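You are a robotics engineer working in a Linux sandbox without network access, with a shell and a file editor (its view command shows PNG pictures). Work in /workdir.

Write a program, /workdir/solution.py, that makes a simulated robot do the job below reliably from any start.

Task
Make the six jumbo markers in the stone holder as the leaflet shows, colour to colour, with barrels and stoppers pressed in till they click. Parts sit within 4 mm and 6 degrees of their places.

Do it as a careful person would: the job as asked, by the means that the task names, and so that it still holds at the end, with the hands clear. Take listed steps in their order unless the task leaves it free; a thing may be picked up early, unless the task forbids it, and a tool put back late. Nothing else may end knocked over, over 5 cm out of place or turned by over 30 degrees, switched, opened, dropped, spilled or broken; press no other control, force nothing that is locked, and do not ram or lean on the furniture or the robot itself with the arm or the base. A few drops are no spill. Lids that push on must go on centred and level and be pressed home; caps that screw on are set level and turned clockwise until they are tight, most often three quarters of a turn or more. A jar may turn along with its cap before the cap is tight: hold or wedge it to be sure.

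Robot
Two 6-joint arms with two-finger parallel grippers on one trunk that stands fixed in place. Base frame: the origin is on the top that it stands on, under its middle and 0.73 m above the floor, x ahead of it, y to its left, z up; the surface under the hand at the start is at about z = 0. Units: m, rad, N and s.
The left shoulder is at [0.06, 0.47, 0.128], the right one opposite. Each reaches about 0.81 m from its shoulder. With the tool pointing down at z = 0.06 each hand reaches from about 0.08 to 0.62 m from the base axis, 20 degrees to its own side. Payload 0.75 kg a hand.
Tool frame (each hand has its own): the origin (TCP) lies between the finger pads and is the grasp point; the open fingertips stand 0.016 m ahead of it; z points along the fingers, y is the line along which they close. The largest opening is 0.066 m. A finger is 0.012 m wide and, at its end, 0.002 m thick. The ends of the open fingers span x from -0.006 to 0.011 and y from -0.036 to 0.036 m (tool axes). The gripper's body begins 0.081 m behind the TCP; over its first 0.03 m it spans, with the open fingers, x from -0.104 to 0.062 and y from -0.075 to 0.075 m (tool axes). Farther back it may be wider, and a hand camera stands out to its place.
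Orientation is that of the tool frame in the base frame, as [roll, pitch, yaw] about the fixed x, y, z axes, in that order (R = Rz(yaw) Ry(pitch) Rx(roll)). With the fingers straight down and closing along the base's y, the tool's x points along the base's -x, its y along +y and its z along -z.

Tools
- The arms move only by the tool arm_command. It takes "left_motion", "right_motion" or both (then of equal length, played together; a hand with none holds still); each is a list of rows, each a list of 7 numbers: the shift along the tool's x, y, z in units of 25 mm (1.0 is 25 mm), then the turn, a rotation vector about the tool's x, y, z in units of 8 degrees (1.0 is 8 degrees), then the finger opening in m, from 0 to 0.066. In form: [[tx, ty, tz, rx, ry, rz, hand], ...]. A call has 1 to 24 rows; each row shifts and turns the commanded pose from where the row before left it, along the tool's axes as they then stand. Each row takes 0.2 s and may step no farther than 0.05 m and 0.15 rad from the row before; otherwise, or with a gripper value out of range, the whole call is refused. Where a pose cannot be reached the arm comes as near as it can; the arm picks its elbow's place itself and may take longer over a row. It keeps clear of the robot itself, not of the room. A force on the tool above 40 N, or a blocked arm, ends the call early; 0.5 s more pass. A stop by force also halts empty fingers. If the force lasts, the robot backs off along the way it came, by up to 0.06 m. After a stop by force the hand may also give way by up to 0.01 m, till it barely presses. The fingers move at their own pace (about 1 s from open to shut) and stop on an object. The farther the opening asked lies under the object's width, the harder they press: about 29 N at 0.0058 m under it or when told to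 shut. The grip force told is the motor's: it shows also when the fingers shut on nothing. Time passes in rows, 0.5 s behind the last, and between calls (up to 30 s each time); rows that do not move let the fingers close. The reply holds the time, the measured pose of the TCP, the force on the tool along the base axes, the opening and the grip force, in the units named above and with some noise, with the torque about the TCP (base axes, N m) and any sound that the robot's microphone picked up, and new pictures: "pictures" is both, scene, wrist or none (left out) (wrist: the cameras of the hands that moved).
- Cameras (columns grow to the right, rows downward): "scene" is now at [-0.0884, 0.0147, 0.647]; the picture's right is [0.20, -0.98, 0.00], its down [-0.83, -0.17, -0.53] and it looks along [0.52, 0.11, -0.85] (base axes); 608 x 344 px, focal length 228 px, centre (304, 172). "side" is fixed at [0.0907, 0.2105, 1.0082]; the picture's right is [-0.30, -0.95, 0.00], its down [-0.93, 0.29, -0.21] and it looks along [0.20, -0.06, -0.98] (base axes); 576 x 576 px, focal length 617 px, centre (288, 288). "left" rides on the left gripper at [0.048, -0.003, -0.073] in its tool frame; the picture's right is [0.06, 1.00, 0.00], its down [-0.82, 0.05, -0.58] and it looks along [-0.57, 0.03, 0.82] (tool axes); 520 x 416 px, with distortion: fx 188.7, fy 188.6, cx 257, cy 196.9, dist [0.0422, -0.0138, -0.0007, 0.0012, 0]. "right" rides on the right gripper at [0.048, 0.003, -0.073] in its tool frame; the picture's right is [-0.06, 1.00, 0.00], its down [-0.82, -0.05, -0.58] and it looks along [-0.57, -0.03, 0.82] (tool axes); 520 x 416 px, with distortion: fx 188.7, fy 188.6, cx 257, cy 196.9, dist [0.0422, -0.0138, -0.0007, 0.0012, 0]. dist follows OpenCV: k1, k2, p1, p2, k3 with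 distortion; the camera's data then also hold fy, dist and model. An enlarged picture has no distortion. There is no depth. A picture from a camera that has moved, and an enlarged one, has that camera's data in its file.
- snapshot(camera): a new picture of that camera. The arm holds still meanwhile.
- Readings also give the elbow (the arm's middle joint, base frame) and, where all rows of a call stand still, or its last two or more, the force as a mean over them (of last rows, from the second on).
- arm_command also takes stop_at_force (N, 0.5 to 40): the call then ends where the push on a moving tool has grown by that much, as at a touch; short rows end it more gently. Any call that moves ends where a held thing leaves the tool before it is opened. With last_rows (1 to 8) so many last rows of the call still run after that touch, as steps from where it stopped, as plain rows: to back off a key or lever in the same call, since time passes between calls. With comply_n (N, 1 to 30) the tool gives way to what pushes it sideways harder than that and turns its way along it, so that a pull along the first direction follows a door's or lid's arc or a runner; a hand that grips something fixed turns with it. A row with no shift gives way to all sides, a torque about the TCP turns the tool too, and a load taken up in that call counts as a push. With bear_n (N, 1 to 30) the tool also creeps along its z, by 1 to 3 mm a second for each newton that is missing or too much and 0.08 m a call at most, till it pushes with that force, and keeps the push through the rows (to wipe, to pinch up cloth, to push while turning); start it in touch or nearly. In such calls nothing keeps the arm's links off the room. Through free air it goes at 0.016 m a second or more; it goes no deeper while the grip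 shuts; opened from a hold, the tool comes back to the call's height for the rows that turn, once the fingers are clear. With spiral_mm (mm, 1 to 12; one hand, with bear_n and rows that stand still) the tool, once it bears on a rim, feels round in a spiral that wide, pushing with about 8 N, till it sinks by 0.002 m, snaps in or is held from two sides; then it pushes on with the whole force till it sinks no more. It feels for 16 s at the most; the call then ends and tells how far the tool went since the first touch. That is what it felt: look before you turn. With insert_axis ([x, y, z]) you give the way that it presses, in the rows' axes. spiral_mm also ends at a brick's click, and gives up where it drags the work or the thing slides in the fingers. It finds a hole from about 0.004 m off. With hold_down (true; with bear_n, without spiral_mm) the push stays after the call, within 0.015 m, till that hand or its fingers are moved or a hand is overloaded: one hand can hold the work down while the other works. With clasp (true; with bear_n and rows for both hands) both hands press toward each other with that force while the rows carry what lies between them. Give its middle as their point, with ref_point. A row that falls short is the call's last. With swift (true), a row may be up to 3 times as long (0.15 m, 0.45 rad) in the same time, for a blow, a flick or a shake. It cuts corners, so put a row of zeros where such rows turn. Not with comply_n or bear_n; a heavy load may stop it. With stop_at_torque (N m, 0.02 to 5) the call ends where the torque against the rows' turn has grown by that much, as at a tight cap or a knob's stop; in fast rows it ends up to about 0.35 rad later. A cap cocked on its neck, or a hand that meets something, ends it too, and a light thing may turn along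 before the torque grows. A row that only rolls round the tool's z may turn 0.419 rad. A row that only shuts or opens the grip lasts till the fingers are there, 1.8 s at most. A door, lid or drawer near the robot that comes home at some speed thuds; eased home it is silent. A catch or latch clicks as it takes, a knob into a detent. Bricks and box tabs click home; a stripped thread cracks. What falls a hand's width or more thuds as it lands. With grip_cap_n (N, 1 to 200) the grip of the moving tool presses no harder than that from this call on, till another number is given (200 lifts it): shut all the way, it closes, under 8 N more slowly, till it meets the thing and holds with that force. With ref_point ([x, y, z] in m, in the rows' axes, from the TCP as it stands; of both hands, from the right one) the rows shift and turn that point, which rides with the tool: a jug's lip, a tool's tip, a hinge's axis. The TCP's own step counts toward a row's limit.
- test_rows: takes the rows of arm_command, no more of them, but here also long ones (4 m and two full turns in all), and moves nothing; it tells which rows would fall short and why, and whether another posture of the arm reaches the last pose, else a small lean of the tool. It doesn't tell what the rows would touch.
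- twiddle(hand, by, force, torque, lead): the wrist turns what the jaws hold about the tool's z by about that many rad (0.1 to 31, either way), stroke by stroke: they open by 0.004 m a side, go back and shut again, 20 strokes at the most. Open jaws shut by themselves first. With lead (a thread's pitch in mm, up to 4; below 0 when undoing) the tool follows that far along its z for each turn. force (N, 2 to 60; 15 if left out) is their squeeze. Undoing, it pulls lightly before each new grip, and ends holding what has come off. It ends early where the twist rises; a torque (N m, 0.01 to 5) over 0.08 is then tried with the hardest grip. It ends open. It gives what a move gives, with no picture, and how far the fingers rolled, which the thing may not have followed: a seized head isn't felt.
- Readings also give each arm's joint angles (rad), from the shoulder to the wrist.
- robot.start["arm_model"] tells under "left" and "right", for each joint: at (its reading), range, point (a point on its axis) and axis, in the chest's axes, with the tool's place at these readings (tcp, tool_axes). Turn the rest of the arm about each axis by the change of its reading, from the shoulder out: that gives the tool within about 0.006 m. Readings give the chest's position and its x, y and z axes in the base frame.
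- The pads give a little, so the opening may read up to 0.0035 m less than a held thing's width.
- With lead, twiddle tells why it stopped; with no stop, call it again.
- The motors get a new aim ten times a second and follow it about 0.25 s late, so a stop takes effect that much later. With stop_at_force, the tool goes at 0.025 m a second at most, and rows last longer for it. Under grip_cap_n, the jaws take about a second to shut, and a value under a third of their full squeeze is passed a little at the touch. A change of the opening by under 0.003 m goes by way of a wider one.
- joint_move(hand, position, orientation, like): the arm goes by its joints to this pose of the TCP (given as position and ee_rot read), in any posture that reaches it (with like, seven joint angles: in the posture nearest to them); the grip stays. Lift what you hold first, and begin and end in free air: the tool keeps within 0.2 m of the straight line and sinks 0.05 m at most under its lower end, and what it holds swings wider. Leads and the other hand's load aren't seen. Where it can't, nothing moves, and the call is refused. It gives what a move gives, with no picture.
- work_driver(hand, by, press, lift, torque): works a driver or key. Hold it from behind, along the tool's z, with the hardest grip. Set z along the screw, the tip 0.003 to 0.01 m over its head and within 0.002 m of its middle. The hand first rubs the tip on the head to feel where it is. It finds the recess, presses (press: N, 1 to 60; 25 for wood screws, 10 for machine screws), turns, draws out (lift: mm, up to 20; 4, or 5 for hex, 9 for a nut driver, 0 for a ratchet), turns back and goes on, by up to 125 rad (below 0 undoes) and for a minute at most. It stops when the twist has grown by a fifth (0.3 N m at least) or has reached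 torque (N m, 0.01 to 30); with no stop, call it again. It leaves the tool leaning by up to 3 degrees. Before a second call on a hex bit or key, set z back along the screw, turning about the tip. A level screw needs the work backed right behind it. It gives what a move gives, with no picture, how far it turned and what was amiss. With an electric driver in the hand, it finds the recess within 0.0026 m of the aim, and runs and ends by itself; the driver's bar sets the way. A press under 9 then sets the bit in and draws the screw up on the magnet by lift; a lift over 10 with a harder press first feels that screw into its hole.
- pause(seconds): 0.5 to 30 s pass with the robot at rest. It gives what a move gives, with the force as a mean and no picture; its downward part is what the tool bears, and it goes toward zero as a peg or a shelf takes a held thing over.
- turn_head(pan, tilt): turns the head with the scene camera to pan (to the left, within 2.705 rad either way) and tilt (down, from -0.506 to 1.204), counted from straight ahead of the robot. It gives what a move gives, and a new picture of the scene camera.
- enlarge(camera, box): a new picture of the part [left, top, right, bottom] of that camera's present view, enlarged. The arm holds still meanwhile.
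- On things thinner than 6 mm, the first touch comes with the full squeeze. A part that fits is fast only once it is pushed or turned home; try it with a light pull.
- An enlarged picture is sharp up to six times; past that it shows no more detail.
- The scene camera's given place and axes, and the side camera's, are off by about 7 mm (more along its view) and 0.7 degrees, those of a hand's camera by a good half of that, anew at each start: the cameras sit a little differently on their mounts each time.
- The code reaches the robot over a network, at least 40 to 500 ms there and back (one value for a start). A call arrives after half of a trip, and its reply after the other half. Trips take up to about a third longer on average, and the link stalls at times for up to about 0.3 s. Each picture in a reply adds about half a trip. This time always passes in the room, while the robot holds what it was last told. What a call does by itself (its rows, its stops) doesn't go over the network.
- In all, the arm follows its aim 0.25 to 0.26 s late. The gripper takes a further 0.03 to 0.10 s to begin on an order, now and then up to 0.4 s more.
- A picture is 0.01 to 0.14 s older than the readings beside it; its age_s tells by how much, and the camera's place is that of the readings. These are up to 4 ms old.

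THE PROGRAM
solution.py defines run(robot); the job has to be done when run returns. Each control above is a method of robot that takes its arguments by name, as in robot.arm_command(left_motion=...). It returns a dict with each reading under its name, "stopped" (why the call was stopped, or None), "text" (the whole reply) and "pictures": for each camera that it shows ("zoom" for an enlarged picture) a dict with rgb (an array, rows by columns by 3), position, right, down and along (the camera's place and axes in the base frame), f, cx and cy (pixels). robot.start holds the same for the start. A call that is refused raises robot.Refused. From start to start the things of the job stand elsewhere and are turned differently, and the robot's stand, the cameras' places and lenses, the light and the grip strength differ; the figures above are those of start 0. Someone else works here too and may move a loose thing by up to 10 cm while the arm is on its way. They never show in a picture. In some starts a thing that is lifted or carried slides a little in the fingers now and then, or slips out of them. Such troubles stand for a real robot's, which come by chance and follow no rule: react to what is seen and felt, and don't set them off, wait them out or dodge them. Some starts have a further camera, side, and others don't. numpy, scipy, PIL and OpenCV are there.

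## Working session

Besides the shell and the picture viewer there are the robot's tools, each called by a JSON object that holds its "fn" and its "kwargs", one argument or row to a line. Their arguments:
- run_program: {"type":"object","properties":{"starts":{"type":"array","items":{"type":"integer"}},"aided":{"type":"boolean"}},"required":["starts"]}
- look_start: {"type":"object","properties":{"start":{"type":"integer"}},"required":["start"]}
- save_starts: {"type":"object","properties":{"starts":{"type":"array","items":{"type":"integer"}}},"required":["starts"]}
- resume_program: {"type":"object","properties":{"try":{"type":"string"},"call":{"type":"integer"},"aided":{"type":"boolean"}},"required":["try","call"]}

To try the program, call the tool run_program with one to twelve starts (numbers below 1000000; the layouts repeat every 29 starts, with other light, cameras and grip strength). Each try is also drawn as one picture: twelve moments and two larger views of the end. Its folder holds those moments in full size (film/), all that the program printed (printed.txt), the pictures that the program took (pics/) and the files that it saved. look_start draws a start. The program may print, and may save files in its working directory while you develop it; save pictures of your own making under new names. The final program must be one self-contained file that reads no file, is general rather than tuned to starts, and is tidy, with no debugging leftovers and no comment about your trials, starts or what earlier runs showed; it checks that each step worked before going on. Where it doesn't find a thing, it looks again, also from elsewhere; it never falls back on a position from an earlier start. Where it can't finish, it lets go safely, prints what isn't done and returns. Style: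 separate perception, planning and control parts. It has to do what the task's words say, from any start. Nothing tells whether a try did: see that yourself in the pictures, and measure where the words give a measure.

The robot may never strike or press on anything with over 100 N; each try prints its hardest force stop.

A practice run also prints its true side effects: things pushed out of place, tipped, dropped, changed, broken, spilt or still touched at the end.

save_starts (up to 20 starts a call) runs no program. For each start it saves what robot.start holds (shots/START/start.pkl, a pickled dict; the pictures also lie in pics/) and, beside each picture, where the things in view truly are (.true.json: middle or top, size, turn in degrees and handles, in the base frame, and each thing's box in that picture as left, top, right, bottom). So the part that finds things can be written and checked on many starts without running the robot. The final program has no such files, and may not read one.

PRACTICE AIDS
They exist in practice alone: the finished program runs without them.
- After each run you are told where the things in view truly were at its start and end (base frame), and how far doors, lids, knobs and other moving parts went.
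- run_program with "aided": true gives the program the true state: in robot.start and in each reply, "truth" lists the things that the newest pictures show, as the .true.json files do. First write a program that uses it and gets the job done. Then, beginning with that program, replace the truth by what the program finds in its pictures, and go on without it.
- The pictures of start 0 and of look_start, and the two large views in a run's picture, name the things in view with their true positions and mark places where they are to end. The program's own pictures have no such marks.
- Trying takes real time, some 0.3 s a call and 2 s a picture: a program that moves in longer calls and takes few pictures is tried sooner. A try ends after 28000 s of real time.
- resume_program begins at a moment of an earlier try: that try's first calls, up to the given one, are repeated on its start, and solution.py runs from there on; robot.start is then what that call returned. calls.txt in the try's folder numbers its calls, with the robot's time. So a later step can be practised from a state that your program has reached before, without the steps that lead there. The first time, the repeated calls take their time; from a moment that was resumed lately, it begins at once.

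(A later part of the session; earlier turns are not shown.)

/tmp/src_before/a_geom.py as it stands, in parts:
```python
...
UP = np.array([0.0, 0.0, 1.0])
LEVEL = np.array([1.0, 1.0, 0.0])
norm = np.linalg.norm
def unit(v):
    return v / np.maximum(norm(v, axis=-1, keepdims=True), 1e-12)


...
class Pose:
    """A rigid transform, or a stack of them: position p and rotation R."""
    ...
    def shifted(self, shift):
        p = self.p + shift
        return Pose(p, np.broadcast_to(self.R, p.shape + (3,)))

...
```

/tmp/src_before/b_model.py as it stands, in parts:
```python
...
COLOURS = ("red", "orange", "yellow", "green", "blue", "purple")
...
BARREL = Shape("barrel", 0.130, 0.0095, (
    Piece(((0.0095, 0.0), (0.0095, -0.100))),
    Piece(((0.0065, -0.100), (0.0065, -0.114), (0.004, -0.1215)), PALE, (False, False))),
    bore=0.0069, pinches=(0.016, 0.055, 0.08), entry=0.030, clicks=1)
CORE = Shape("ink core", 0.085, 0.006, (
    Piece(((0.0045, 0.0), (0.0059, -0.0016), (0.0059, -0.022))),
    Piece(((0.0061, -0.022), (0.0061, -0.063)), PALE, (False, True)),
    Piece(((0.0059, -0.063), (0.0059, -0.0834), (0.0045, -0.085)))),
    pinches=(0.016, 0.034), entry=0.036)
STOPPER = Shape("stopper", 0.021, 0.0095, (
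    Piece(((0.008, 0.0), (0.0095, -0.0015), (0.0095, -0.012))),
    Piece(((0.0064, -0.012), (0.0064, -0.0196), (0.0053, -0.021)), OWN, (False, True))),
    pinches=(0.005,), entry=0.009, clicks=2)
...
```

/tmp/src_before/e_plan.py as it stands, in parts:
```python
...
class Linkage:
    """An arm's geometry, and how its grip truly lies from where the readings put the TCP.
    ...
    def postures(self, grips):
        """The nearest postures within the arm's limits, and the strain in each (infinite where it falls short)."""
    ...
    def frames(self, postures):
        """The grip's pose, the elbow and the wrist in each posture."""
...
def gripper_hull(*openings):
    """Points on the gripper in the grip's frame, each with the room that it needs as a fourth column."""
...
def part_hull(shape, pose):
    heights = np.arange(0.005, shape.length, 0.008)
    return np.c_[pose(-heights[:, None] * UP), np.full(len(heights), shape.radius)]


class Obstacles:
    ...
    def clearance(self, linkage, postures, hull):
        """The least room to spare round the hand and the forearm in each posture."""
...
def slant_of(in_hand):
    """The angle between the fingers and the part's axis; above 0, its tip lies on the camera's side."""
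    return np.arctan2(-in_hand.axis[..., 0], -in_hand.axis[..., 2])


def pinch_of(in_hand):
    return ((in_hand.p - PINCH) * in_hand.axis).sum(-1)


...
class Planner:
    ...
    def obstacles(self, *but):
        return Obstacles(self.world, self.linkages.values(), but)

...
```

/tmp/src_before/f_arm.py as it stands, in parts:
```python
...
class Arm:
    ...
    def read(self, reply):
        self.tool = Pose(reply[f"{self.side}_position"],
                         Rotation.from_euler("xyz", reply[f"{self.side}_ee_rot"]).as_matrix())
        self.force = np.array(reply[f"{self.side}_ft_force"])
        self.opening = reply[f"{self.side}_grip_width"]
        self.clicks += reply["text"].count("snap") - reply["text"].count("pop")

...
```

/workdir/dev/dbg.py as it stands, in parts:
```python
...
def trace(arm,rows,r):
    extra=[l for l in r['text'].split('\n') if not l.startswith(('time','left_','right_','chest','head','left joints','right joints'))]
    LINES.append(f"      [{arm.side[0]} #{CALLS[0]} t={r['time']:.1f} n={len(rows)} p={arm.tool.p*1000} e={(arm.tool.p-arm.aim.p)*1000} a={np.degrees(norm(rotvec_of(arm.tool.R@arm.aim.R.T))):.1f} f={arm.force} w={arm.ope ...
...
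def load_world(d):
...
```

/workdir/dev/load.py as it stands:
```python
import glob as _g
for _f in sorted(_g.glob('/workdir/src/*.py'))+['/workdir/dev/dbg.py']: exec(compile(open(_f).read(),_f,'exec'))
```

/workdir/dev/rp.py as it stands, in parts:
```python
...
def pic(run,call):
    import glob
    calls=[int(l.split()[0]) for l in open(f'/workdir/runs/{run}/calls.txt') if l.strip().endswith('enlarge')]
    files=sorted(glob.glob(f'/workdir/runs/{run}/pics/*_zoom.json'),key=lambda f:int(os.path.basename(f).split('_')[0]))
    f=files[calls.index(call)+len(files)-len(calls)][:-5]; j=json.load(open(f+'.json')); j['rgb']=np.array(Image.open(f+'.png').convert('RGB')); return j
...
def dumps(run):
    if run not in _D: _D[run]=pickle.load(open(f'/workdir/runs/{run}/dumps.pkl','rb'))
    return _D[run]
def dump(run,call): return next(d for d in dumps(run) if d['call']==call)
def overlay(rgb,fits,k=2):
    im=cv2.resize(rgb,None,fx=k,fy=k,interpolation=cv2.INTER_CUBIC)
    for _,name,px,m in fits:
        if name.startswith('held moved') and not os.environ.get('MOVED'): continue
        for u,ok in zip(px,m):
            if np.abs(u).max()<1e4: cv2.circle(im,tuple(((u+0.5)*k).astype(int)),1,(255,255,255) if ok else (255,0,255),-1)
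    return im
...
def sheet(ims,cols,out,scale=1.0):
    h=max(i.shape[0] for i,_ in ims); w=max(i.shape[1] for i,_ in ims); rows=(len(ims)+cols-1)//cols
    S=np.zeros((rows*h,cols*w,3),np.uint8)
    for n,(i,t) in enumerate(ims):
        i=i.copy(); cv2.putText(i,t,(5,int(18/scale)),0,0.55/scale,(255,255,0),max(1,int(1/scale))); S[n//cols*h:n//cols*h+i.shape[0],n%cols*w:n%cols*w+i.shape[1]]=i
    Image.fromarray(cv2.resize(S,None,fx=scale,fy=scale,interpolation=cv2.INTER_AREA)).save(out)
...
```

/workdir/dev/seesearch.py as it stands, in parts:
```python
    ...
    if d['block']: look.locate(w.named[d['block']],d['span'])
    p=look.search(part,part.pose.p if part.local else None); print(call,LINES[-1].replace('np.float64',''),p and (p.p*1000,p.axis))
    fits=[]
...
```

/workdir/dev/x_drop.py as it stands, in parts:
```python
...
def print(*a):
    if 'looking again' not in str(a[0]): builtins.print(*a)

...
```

View /workdir/runs/025_start2023/film.png

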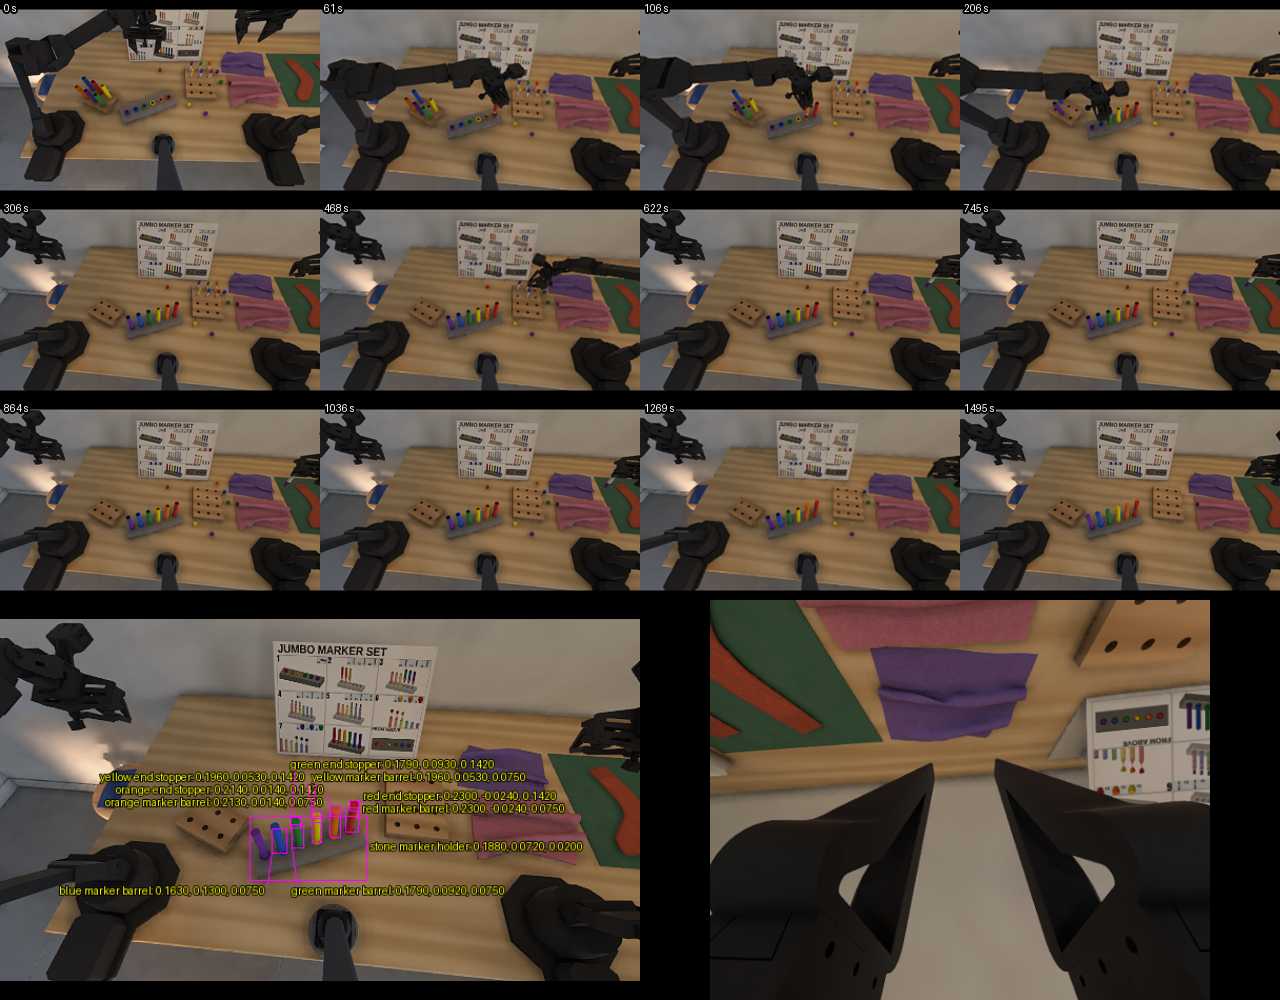

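```bash
cd /workdir && export OMP_NUM_THREADS=1 OPENBLAS_NUM_THREADS=1 && grep -A200 "TAKE purple ink" runs/025_start2023/trace.txt | grep -v loose | sed 's/np.float64//g' | awk '/#556/{exit} {print}' | tail -16 | cut -c1-150; python3 - <<'E'
exec(open('/workdir/dev/rp.py').read())
import re,glob
run='025_start2023'
d=dump(run,558); L=Linkage(d['shoulder']); L.offset=d['offset']; L.grip_in_tool=Pose(*d['git']); g=Pose(*d['grip'])
for dz in (0.04,0.02,0,-0.02,-0.04):
    p,s=L.postures(g.shifted(dz*UP)[None]); _,e,wr=L.frames(p); print(dz,p,s,'elbow',e,'wrist',wr,norm(wr-L.shoulder))
w=load_world(d['world']); Ls={'right':L,'left':Linkage(d['shoulder']*[1,-1,1])}; P=Planner(w,Ls)
hull=np.vstack([gripper_hull(0.011),part_hull(CORE,Pose(*d['in_hand']))]); ds=np.arange(0.015,0.3,0.02); g2=g.shifted(0.027*UP-0.05*g.axis*LEVEL)
po,_=L.postures(g2.shifted(-ds[:,None]*g2.axis)); print(P.obstacles().clearance(L,po,hull)*1000)
# lag on the way down at every last look before insertion, against the shoulder's rate
rows=[]
for f in glob.glob('runs/0[12][2589]_start*/trace.txt'):
    r=f.split('/')[1]
    if not r[:3] in('019','022','025'): continue
    T={int(m.group(1)):[float(x) for x in m.group(2).split()] for m in re.finditer(r'#(\d+) t=\S+ n=1 p=\[[^\]]*\] e=\[([^\]]*)\]',open(f).read())}
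    for d in dumps(r):
        if d['kind']=='look' and d['settled'] and d['call']-1 in T:
            L=Linkage(d['shoulder']); L.offset=d['offset']; L.grip_in_tool=Pose(*d['git']); g=Pose(*d['grip'])
            p,s=L.postures(g.shifted(np.array([0,0.002])[:,None]*UP)); wr=L.frames(p)[2][0]
            rows.append(((p[1,1]-p[0,1])/0.002,norm(wr-L.shoulder),T[d['call']-1][2],r,d['call'],d['held']))
rows.sort()
for x in rows[:22]: print(np.round(x[:3],3),*x[3:])
A=np.array([x[:3] for x in rows]); print(len(A),[ (b,np.percentile(A[(A[:,0]>b)&(A[:,0]<b+0.4),2],[0,50,100]).round(1),((A[:,0]>b)&(A[:,0]<b+0.4)).sum()) for b in (0.4,0.8,1.2,1.6)])
E
```

```text
      [r #549 t=567.3 n=1 p=[ 415.9 -159.7  121.5] e=[ -1.8   -1.6  -11.66] a=1.6 f=[ 0.3  0.2 -4.3] w=10.8]  
PUT purple ink core right 1.2 final
      [r #550 t=569.9 n=10 p=[ 413.9 -162.6  398.9] e=[-2.   -2.9  -0.91] a=0.1 f=[-6.6 -3.1 -5.7] w=10.8]  
      [r #551 t=572.9 n=12 p=[147.4 -14.5 390.8] e=[-0.03  5.44 -8.96] a=1.4 f=[2.1 6.9 6.6] w=10.8]  
  LOOK #552 right span 0.016
    held kept purple ink core 74 0.71 [-20.5    0.21 -14.64] 41.97 [36.35 -0.38 48.56]
    held moved purple ink core 75 0.72 [-20.41   0.24 -14.76] 41.87 [36.32 -0.39 48.54]
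    locate holder 202 0.96 [ 7.81 -6.72  2.25] [-0.23 -0.24 -1.96] 1
  offset right [  2.78 -12.85  -1.1 ] [ 3.69  1.55 -7.38]
      [r #553 t=576.4 n=6 p=[126.1  87.4 386.8] e=[-0.32 -0.43 -4.02] a=1.0 f=[ -2.1 -10.8  -7.9] w=10.8]  
      [r #554 t=578.2 n=6 p=[140.6 170.4 218.6] e=[ -0.35   2.6  -21.31] a=2.4 f=[ 2.7 15.2  2.5] w=10.8]  
  LOOK #555 right span 0.006
    held kept purple ink core 101 0.96 [-19.93   0.29 -15.47] 41.4 [36.28 -0.43 48.29]
    locate holder 118 0.89 [-7.19  3.75 -2.54] [-0.09  0.23  0.12] 1
  offset right [-4.69 -9.13 -3.78] [ 3.44  1.66 -7.32]
    measure purple barrel 106 0.97 [ 0.83 -0.95  0.01] [ 0.01 -0.01  1.  ]
0.04 [[ 1.38  0.77  0.22  0.2   1.09 -0.08]] [1.3] elbow [[ 0.1  -0.25  0.34]] wrist [[0.16 0.03 0.41]] 0.5827931877472877
0.02 [[ 1.38  0.79  0.13  0.2   1.01 -0.1 ]] [1.06] elbow [[ 0.1  -0.26  0.35]] wrist [[0.16 0.03 0.39]] 0.5735376193646242
0 [[ 1.38  0.8   0.06  0.22  0.93 -0.12]] [0.85] elbow [[ 0.1  -0.26  0.35]] wrist [[0.16 0.03 0.37]] 0.564838828311436
-0.02 [[ 1.38  0.8  -0.01  0.23  0.87 -0.14]] [0.68] elbow [[ 0.1  -0.26  0.35]] wrist [[0.16 0.03 0.35]] 0.5567229141233824
-0.04 [[ 1.38  0.8  -0.07  0.24  0.8  -0.16]] [0.54] elbow [[ 0.1  -0.26  0.35]] wrist [[0.16 0.03 0.33]] 0.5492157174114978
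[22.02 16.5  12.99 11.8  11.87 12.12 12.4  12.47 14.2  18.18 24.05 31.44 37.   37.   37.  ]
[ -1.38   0.58 -22.68] 019_start1039 378 orange ink core
[ -1.33   0.58 -14.37] 022_start1068 369 orange ink core
[ -1.23   0.58 -20.53] 019_start1039 470 green ink core
[-1.21  0.58 -7.73] 022_start1068 330 red ink core
[ -1.21   0.58 -20.6 ] 019_start1039 332 red ink core
[ -1.05   0.58 -14.87] 022_start1058 329 red ink core
[ -1.04   0.58 -15.77] 019_start1051 527 green ink core
[ -1.01   0.58 -21.35] 022_start1068 462 green ink core
[ -0.98   0.58 -12.97] 025_start2017 342 red ink core
[ -0.93   0.58 -16.43] 025_start2008 525 green ink core
[ -0.9    0.57 -17.65] 025_start2014 513 blue ink core
[ -0.89   0.57 -13.08] 025_start2020 378 orange ink core
[ -0.89   0.58 -18.  ] 022_start1062 390 orange ink core
[ -0.86   0.57 -12.84] 025_start2011 475 green ink core
[ -0.79   0.57 -21.18] 025_start2022 461 green ink core
[ -0.77   0.57 -10.49] 025_start2017 384 orange ink core
[ -0.77   0.57 -13.44] 019_start1057 511 blue ink core
[ -0.75   0.57 -13.06] 019_start1040 708 purple ink core
[ -0.74   0.57 -13.28] 019_start1038 515 blue ink core
[-0.74  0.58 -5.52] 025_start2013 335 red ink core
[ -0.71   0.57 -12.93] 019_start1035 483 yellow ink core
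[ -0.69   0.57 -14.99] 022_start1074 436 yellow ink core
685 [(0.4, array([-19.6,   3.6,   7.9]), np.int64(311)), (0.8, array([-11.3,   4.6,   7.9]), np.int64(69)), (1.2, array([-3.9,  5.3,  7. ]), np.int64(19)), (1.6, array([1.5, 5.2, 5.2]), np.int64(3))]
```

```bash
cd /workdir && export OMP_NUM_THREADS=1 OPENBLAS_NUM_THREADS=1 && cat > dev/zoomheld.py <<'E'
exec(open('/workdir/dev/rp.py').read())
ims=[]
for a in sys.argv[1:]:
    run,call=a.split(':'); call=int(call); d=dump(run,call); rgb=pic(run,call)['rgb']
    k=3; im=overlay(np.clip(rgb*1.3,0,255).astype(np.uint8),[f for f in d['fits'] if f[0]==call],k)
    ims.append((im[0:340*k,170*k:350*k],a))
sheet(ims,len(ims),'/tmp/see.png')
E
python3 dev/zoomheld.py 025_start2013:424 025_start2017:433 025_start2023:558
```

```text
(no output)
```

View /tmp/see.png

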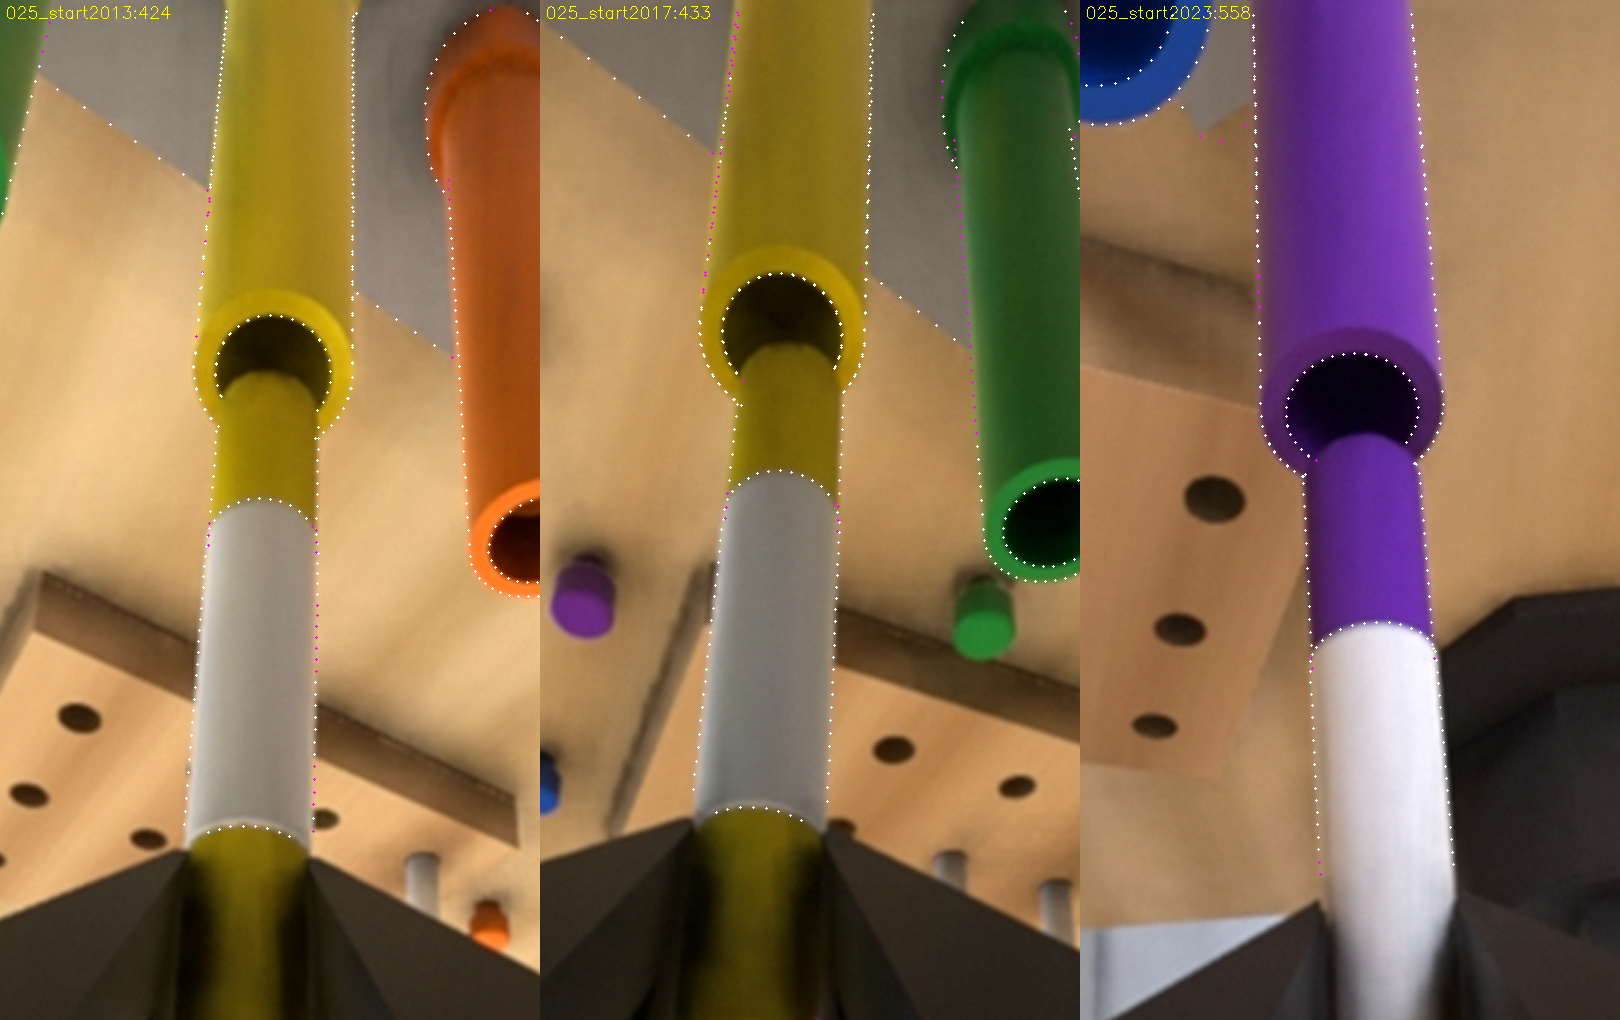

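```bash
cd /workdir && export OMP_NUM_THREADS=1 OPENBLAS_NUM_THREADS=1 && cat > dev/tips.py <<'E'
# tip of a held part: as taken against as seen at the settled look, along and across the line of sight; and how the insertion went
exec(open('/workdir/dev/rp.py').read())
import re,glob
rows=[]
for run in sorted(os.listdir('/workdir/runs')):
    if run[:3] not in sys.argv[1:]: continue
    L=open(f'/workdir/runs/{run}/trace.txt').read().split('\n'); D={d['call']:d for d in dumps(run)}; took=None; cur=None
    for l in L:
        if l.startswith('  took'): took='next'; cur=None
        if l.startswith('  LOOK'):
            d=D[int(l.split()[1][1:])]
            if d['held'] and took=='next': took=Pose(*d['in_hand'])
            if d['held'] and d['settled']:
                shape={'barrel':BARREL,'core':CORE,'stopper':STOPPER}[d['held'].split()[-1]]
                h=Pose(*d['in_hand']); cam=d['mount'][0]; s=unit(h(shape.tip)-cam); diff=h(shape.tip)-took(shape.tip)
                cur=dict(run=run,call=d['call'],name=d['held'],side=d['side'],along=diff@s*1000,across=diff@np.cross([0,1,0],s)*1000,dslant=np.degrees(slant_of(h)-slant_of(took)),slant=np.degrees(slant_of(h)),dpinch=(pinch_of(h)-pinch_of(took))*1000,pinch=pinch_of(h)*1000,bad=False,depths=[],mount=cam*1000); rows.append(cur)
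        if cur:
            if l.startswith('  depth'): cur['depths'].append((float(l.split()[1]),float(l.split()[3])))
            if l.startswith(('TROUBLE','REPLAN')): cur['bad']=True; cur=None
            elif l.startswith('  SEATED'): cur=None
pickle.dump(rows,open('/tmp/tips.pkl','wb'))
for k in('barrel','core','stopper'):
    R=[r for r in rows if r['name'].endswith(k)]
    print(k,len(R),sum(r['bad'] for r in R))
    for f in('along','across','dslant','dpinch'): print('  ',f,np.percentile([r[f] for r in R],[0,2,10,50,90,98,100]).round(1))
    for r in R:
        if r['bad']: print('     bad',r['run'],r['call'],r['name'],r['side'],*[f"{f} {r[f]:.1f}" for f in('along','across','dslant','slant','dpinch','pinch')],r['depths'][-1:])
R=[r for r in rows if r['name'].endswith('core')]
for c in COLOURS: print(c,np.mean([r['along'] for r in R if r['name'].startswith(c)]).round(1),np.std([r['along'] for r in R if r['name'].startswith(c)]).round(1),end='; ')
E
python3 dev/tips.py 018 019 022 023 025
```

```text
barrel 267 8
   along [-6.3 -1.  -0.5  0.1  0.8  1.6  5.8]
   across [-3.3 -2.4 -1.8 -0.5  0.7  1.7  3.1]
   dslant [-1.7 -1.4 -0.9 -0.3  0.2  0.8  3. ]
   dpinch [-5.9 -1.1 -0.4  0.1  0.5  0.8  1.3]
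     bad 018_start1031 186 green barrel left along -0.2 across -0.6 dslant -0.5 slant 17.5 dpinch 0.4 pinch 17.0 [(10.6, 8.8)]
     bad 018_start1031 209 green barrel left along -0.9 across 0.8 dslant 0.3 slant 18.3 dpinch 0.5 pinch 17.1 [(9.7, 9.3)]
     bad 023_start1044 94 orange barrel left along 0.6 across -0.5 dslant -0.2 slant 17.6 dpinch -0.4 pinch 15.7 [(20.4, 8.0)]
     bad 023_start1044 325 purple barrel left along 0.2 across -0.6 dslant -0.2 slant 18.0 dpinch -0.0 pinch 17.2 [(20.4, 6.6)]
     bad 023_start1045 203 green barrel left along -0.6 across 1.5 dslant 0.6 slant 18.1 dpinch 0.1 pinch 17.6 [(20.4, 7.0)]
     bad 023_start1045 281 blue barrel left along -0.3 across 0.2 dslant 0.1 slant 18.0 dpinch 0.2 pinch 17.7 [(19.5, 6.7)]
     bad 023_start1046 148 yellow barrel left along 0.1 across -1.0 dslant -0.5 slant 17.6 dpinch 0.2 pinch 17.4 [(23.0, 7.3)]
     bad 023_start1046 322 purple barrel left along -0.2 across 0.1 dslant 0.2 slant 18.3 dpinch 0.1 pinch 17.4 [(21.2, 9.4)]
core 281 4
   along [-1.3 -0.7 -0.   0.7  1.4  2.   4.6]
   across [-3.3 -2.8 -2.2 -0.9  0.5  1.3  2.8]
   dslant [-3.9 -3.3 -2.6 -1.3  0.1  0.7  2.8]
   dpinch [-3.5 -1.3 -0.7 -0.   0.6  0.9  1.6]
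     bad 025_start2013 424 yellow ink core left along -1.3 across -0.6 dslant -2.0 slant 31.6 dpinch 1.5 pinch 17.2 []
     bad 025_start2017 433 yellow ink core left along 0.6 across -2.7 dslant -3.9 slant 31.3 dpinch 1.2 pinch 19.4 []
     bad 025_start2022 559 purple ink core right along 0.6 across -0.1 dslant -0.8 slant 48.9 dpinch -0.3 pinch 36.0 [(34.4, -1.2)]
     bad 025_start2023 558 purple ink core right along -0.9 across 1.9 dslant -1.1 slant 41.4 dpinch -0.7 pinch 33.8 [(-2.1, 6.6)]
stopper 287 13
   along [-6.3 -3.3 -2.1 -0.   3.2  4.9  8.1]
   across [-2.3 -0.5 -0.1  0.3  0.8  1.6  6.5]
   dslant [-11.1  -1.4   0.7   2.5   3.5   5.2   7.2]
   dpinch [-6.8 -3.8 -2.1 -0.2  1.1  1.6  3.3]
     bad 019_start1037 742 green stopper right along -2.9 across 1.2 dslant 3.0 slant 28.1 dpinch 1.1 pinch 6.7 [(7.6, 15.8)]
     bad 019_start1038 649 orange stopper right along 1.2 across -0.1 dslant 1.5 slant 26.9 dpinch -0.6 pinch 6.8 [(-0.1, 7.3)]
     bad 019_start1043 796 blue stopper left along -1.4 across 0.0 dslant 1.3 slant 26.8 dpinch 0.9 pinch 8.5 [(5.9, 22.9)]
     bad 019_start1043 830 blue stopper left along -1.7 across 0.1 dslant 2.0 slant 27.5 dpinch 1.0 pinch 8.5 [(5.8, 22.6)]
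     bad 019_start1043 875 blue stopper left along -3.4 across 0.1 dslant 1.7 slant 27.2 dpinch 2.1 pinch 9.7 [(-2.1, 6.7)]
     bad 022_start1058 866 blue stopper left along -6.3 across 0.8 dslant -0.8 slant 53.6 dpinch 1.2 pinch 7.5 [(0.6, 8.7)]
     bad 022_start1074 623 red stopper right along 1.0 across 0.4 dslant 0.4 slant 43.1 dpinch -0.7 pinch 5.7 [(0.3, 7.5)]
     bad 022_start1075 627 red stopper left along -2.7 across 0.3 dslant 1.5 slant 27.3 dpinch 1.6 pinch 7.1 [(7.6, 23.2)]
     bad 022_start1075 656 red stopper left along -3.1 across 0.4 dslant 1.9 slant 27.7 dpinch 1.7 pinch 7.2 [(7.6, 24.4)]
     bad 025_start2018 831 green stopper right along 4.5 across 0.5 dslant 5.5 slant 54.9 dpinch -1.7 pinch 3.6 [(1.8, 7.4)]
     bad 025_start2018 862 green stopper right along 4.5 across 0.5 dslant 5.6 slant 55.0 dpinch -1.7 pinch 3.6 [(1.7, 6.2)]
     bad 025_start2018 956 blue stopper left along -1.8 across 0.2 dslant 3.1 slant 21.2 dpinch 1.2 pinch 5.9 [(1.3, 8.2)]
     bad 025_start2022 889 blue stopper left along -4.4 across -0.4 dslant 0.7 slant 26.9 dpinch 3.3 pinch 10.9 [(-1.8, 6.3)]
red 0.6 0.7; orange 0.6 0.6; yellow 0.8 0.6; green 0.8 0.5; blue 0.8 0.8; purple 0.7 0.6; 
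```

```bash
cd /workdir && python3 - <<'E'
import pickle,numpy as np
R=pickle.load(open('/tmp/tips.pkl','rb'))
print([(r['run'][-4:],r['name'][:2],int(r['bad'])) for r in R if r['name'].endswith('core') and r['side']=='left'])
E
grep -v loose runs/025_start2017/trace.txt | awk '/TAKE yellow ink/{p=1} p{print} /SEATED yellow ink/{exit}' | grep -v "^ *\[l\|block\|found\|held moved" | sed 's/np.float64//g' | cut -c1-130 | head -60
```

```text
[('1031', 'ye', 0), ('1031', 'bl', 0), ('1031', 'pu', 0), ('1032', 're', 0), ('1032', 'or', 0), ('1032', 'ye', 0), ('1032', 'gr', 0), ('1032', 'bl', 0), ('1032', 'pu', 0), ('1034', 'ye', 0), ('1034', 'gr', 0), ('1034', 'bl', 0), ('1034', 'pu', 0), ('1035', 're', 0), ('1036', 'pu', 0), ('1039', 'ye', 0), ('1039', 'bl', 0), ('1039', 'pu', 0), ('1040', 're', 0), ('1040', 'or', 0), ('1040', 'ye', 0), ('1040', 'gr', 0), ('1041', 're', 0), ('1041', 'ye', 0), ('1041', 'gr', 0), ('1041', 'bl', 0), ('1041', 'pu', 0), ('1042', 're', 0), ('1042', 'or', 0), ('1042', 'ye', 0), ('1042', 'bl', 0), ('1042', 'pu', 0), ('1051', 're', 0), ('1051', 'ye', 0), ('1051', 'bl', 0), ('1049', 're', 0), ('1049', 'ye', 0), ('1050', 're', 0), ('1050', 'or', 0), ('1050', 'ye', 0), ('1050', 'bl', 0), ('1058', 'ye', 0), ('1058', 'gr', 0), ('1058', 'bl', 0), ('1058', 'pu', 0), ('1059', 're', 0), ('1059', 'or', 0), ('1059', 'ye', 0), ('1059', 'bl', 0), ('1059', 'pu', 0), ('1068', 'ye', 0), ('1068', 'bl', 0), ('1068', 'pu', 0), ('1073', 're', 0), ('1073', 'or', 0), ('1073', 'ye', 0), ('1076', 'ye', 0), ('1076', 'pu', 0), ('1044', 're', 0), ('1044', 'or', 0), ('1044', 'ye', 0), ('2008', 're', 0), ('2008', 'ye', 0), ('2008', 'bl', 0), ('2011', 'ye', 0), ('2011', 'bl', 0), ('2011', 'pu', 0), ('2013', 'ye', 1), ('2013', 'ye', 0), ('2013', 'bl', 0), ('2013', 'pu', 0), ('2017',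 'ye', 1), ('2017', 'ye', 0), ('2017', 'bl', 0), ('2017', 'pu', 0), ('2018', 're', 0), ('2018', 'or', 0), ('2018', 'ye', 0), ('2018', 'gr', 0), ('2018', 'bl', 0), ('2018', 'pu', 0), ('2020', 'ye', 0), ('2020', 'gr', 0), ('2020', 'bl', 0), ('2020', 'pu', 0)]
TAKE yellow ink core left 0.1 [ 0.34 -0.07  0.09] [0. 0. 1.]
      [r #398 t=516.7 n=1 p=[166.4 114.4 260. ] e=[ 0.3  -0.9  -0.85] a=0.2 f=[ -2.  -10.9  -5. ] w=26.6]  
      [r #399 t=521.2 n=19 p=[ 345.5 -452.2  259.9] e=[-0.88  2.8  -0.81] a=0.9 f=[3.2 0.1 2.4] w=26.6]  
  LOOK #402 left span 0.016
    locate core rack 372 0.86 [ 0.25 -6.    0.33] [-0.13 -0.73  0.01] 1
  offset left [-10.3  -11.2    7.76] [ 2.12 -3.44 -6.03]
    measure yellow ink core 98 0.92 [-0.1  -0.15  0.11] [-0.01  0.01  1.  ]
  LOOK #405 left span 0.006
    locate core rack 404 0.9 [0.12 0.28 0.21] [-0.01 -0.09  0.16] 1
  offset left [ -9.92 -10.86   8.02] [ 1.97 -3.47 -6.13]
    measure yellow ink core 103 0.94 [-0.04  0.23  0.17] [-0.01  0.01  1.  ]
  lowered 0 [ 1.2  -0.07  1.84]
  LOOK #410 left span 0.006
    locate core rack 384 0.9 [ 0.54 -0.34  0.26] [0.11 0.02 0.44] 1
  offset left [ -8.84 -10.94   8.13] [ 1.72 -3.33 -6.49]
    measure yellow ink core 111 0.88 [ 0.31 -0.41  0.02] [ 0.   -0.02  1.  ]
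  lowered 0 [-0.05  0.66  0.49]
  took yellow ink core [-9.94 -0.1  -3.34] 35.13032290637135 [-0.58 -0.   -0.82]
PUT yellow ink core left 0.0 final
  LOOK #424 left span 0.016
    held kept yellow ink core 100 0.84 [-8.31 -0.23 -4.9 ] 31.82 [36.5   0.56 67.32]
    locate holder 498 0.89 [-1.38  3.42 -0.4 ] [ 0.2   0.1  -0.43] 1
  offset left [-13.23  -3.54   9.61] [ 3.48 -2.85 -5.64]
  LOOK #427 left span 0.006
    held kept yellow ink core 104 0.87 [-7.8  -0.11 -5.98] 31.25 [36.3   0.37 66.68]
    locate holder 388 0.91 [-0.91 -1.16  0.29] [ 0.14  0.04 -0.03] 1
  offset left [-14.21  -4.61   9.71] [ 3.5 -2.7 -5.6]
    measure yellow barrel 63 0.93 [ 0.11  1.15 -0.02] [-0.01 -0.01  1.  ]
  lowered 0 [-0.43 -0.22  0.68]
  LOOK #433 left span 0.006
    held kept yellow ink core 88 0.86 [-7.79 -0.12 -5.98] 31.25 [36.3   0.36 66.69]
    locate holder 501 0.87 [ 0.88 -0.92 -0.43] [-0.09 -0.14  0.45] 1
  offset left [-12.67  -5.45   9.43] [ 3.18 -2.81 -5.94]
    measure yellow barrel 67 0.8 [ 0.45 -0.32 -0.07] [ 0.   -0.01  1.  ]
TROUBLE the left hand met something on its way down 
SURVEY #443
PUT yellow ink core left 0.0 final
  LOOK #445 left span 0.016
    held kept yellow ink core 98 0.82 [-8.43  0.12 -4.53] 31.91 [36.51 -0.31 67.62]
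    locate holder 491 0.89 [-0.15 -0.61  1.73] [ 0.04 -0.35 -0.33] 1
  offset left [-13.79  -5.56   9.2 ] [ 3.72 -2.61 -5.38]
  LOOK #448 left span 0.006
    held kept yellow ink core 108 0.91 [-7.88  0.01 -5.71] 31.33 [36.31 -0.22 66.9 ]
    locate holder 369 0.87 [-0.35  0.73  0.75] [0.05 0.01 0.2 ] 1
  offset left [-13.9   -4.7    9.89] [ 3.61 -2.55 -5.54]
    measure yellow barrel 62 0.91 [-0.45 -0.78 -0.  ] [-0.   -0.01  1.  ]
  lowered 0 [ 0.48  1.34 -0.78]
  LOOK #453 left span 0.006
    held kept yellow ink core 93 0.89 [-7.88  0.01 -5.71] 31.32 [36.31 -0.22 66.9 ]
    locate holder 470 0.87 [-0.4  -0.78 -1.36] [0.02 0.03 0.45] 1
  offset left [-13.77  -5.28   8.49] [ 3.41 -2.5  -5.94]
    measure yellow barrel 79 0.95 [ 0.1  -0.05  0.08] [ 0.01 -0.02  1.  ]
  lowered 0 [ 1.   -0.6  -0.29]
  depth -1.8 push 0.9 tip [-0.99  0.56  1.79] top [-1.84  1.07  1.8 ]
  depth -0.1 push 0.5 tip [-0.17  0.05  0.1 ] top [-1.16  0.79  0.11]
  depth 2.4 push -0.1 tip [-0.33  0.3  -2.4 ] top [-1.36  1.2  -2.39]
  depth 7.9 push 0.6 tip [-0.07 -0.15 -7.9 ] top [-1.06  0.58 -7.89]
  depth 12.5 push 0.9 tip [  0.06  -0.2  -12.5 ] top [ -0.96   0.7  -12.49]
  depth 17.9 push 0.5 tip [ -0.07   0.15 -17.9 ] top [ -1.06   0.88 -17.89]
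  depth 22.6 push 0.2 tip [  0.49  -0.49 -22.61] top [ -0.35   0.29 -22.59]
```

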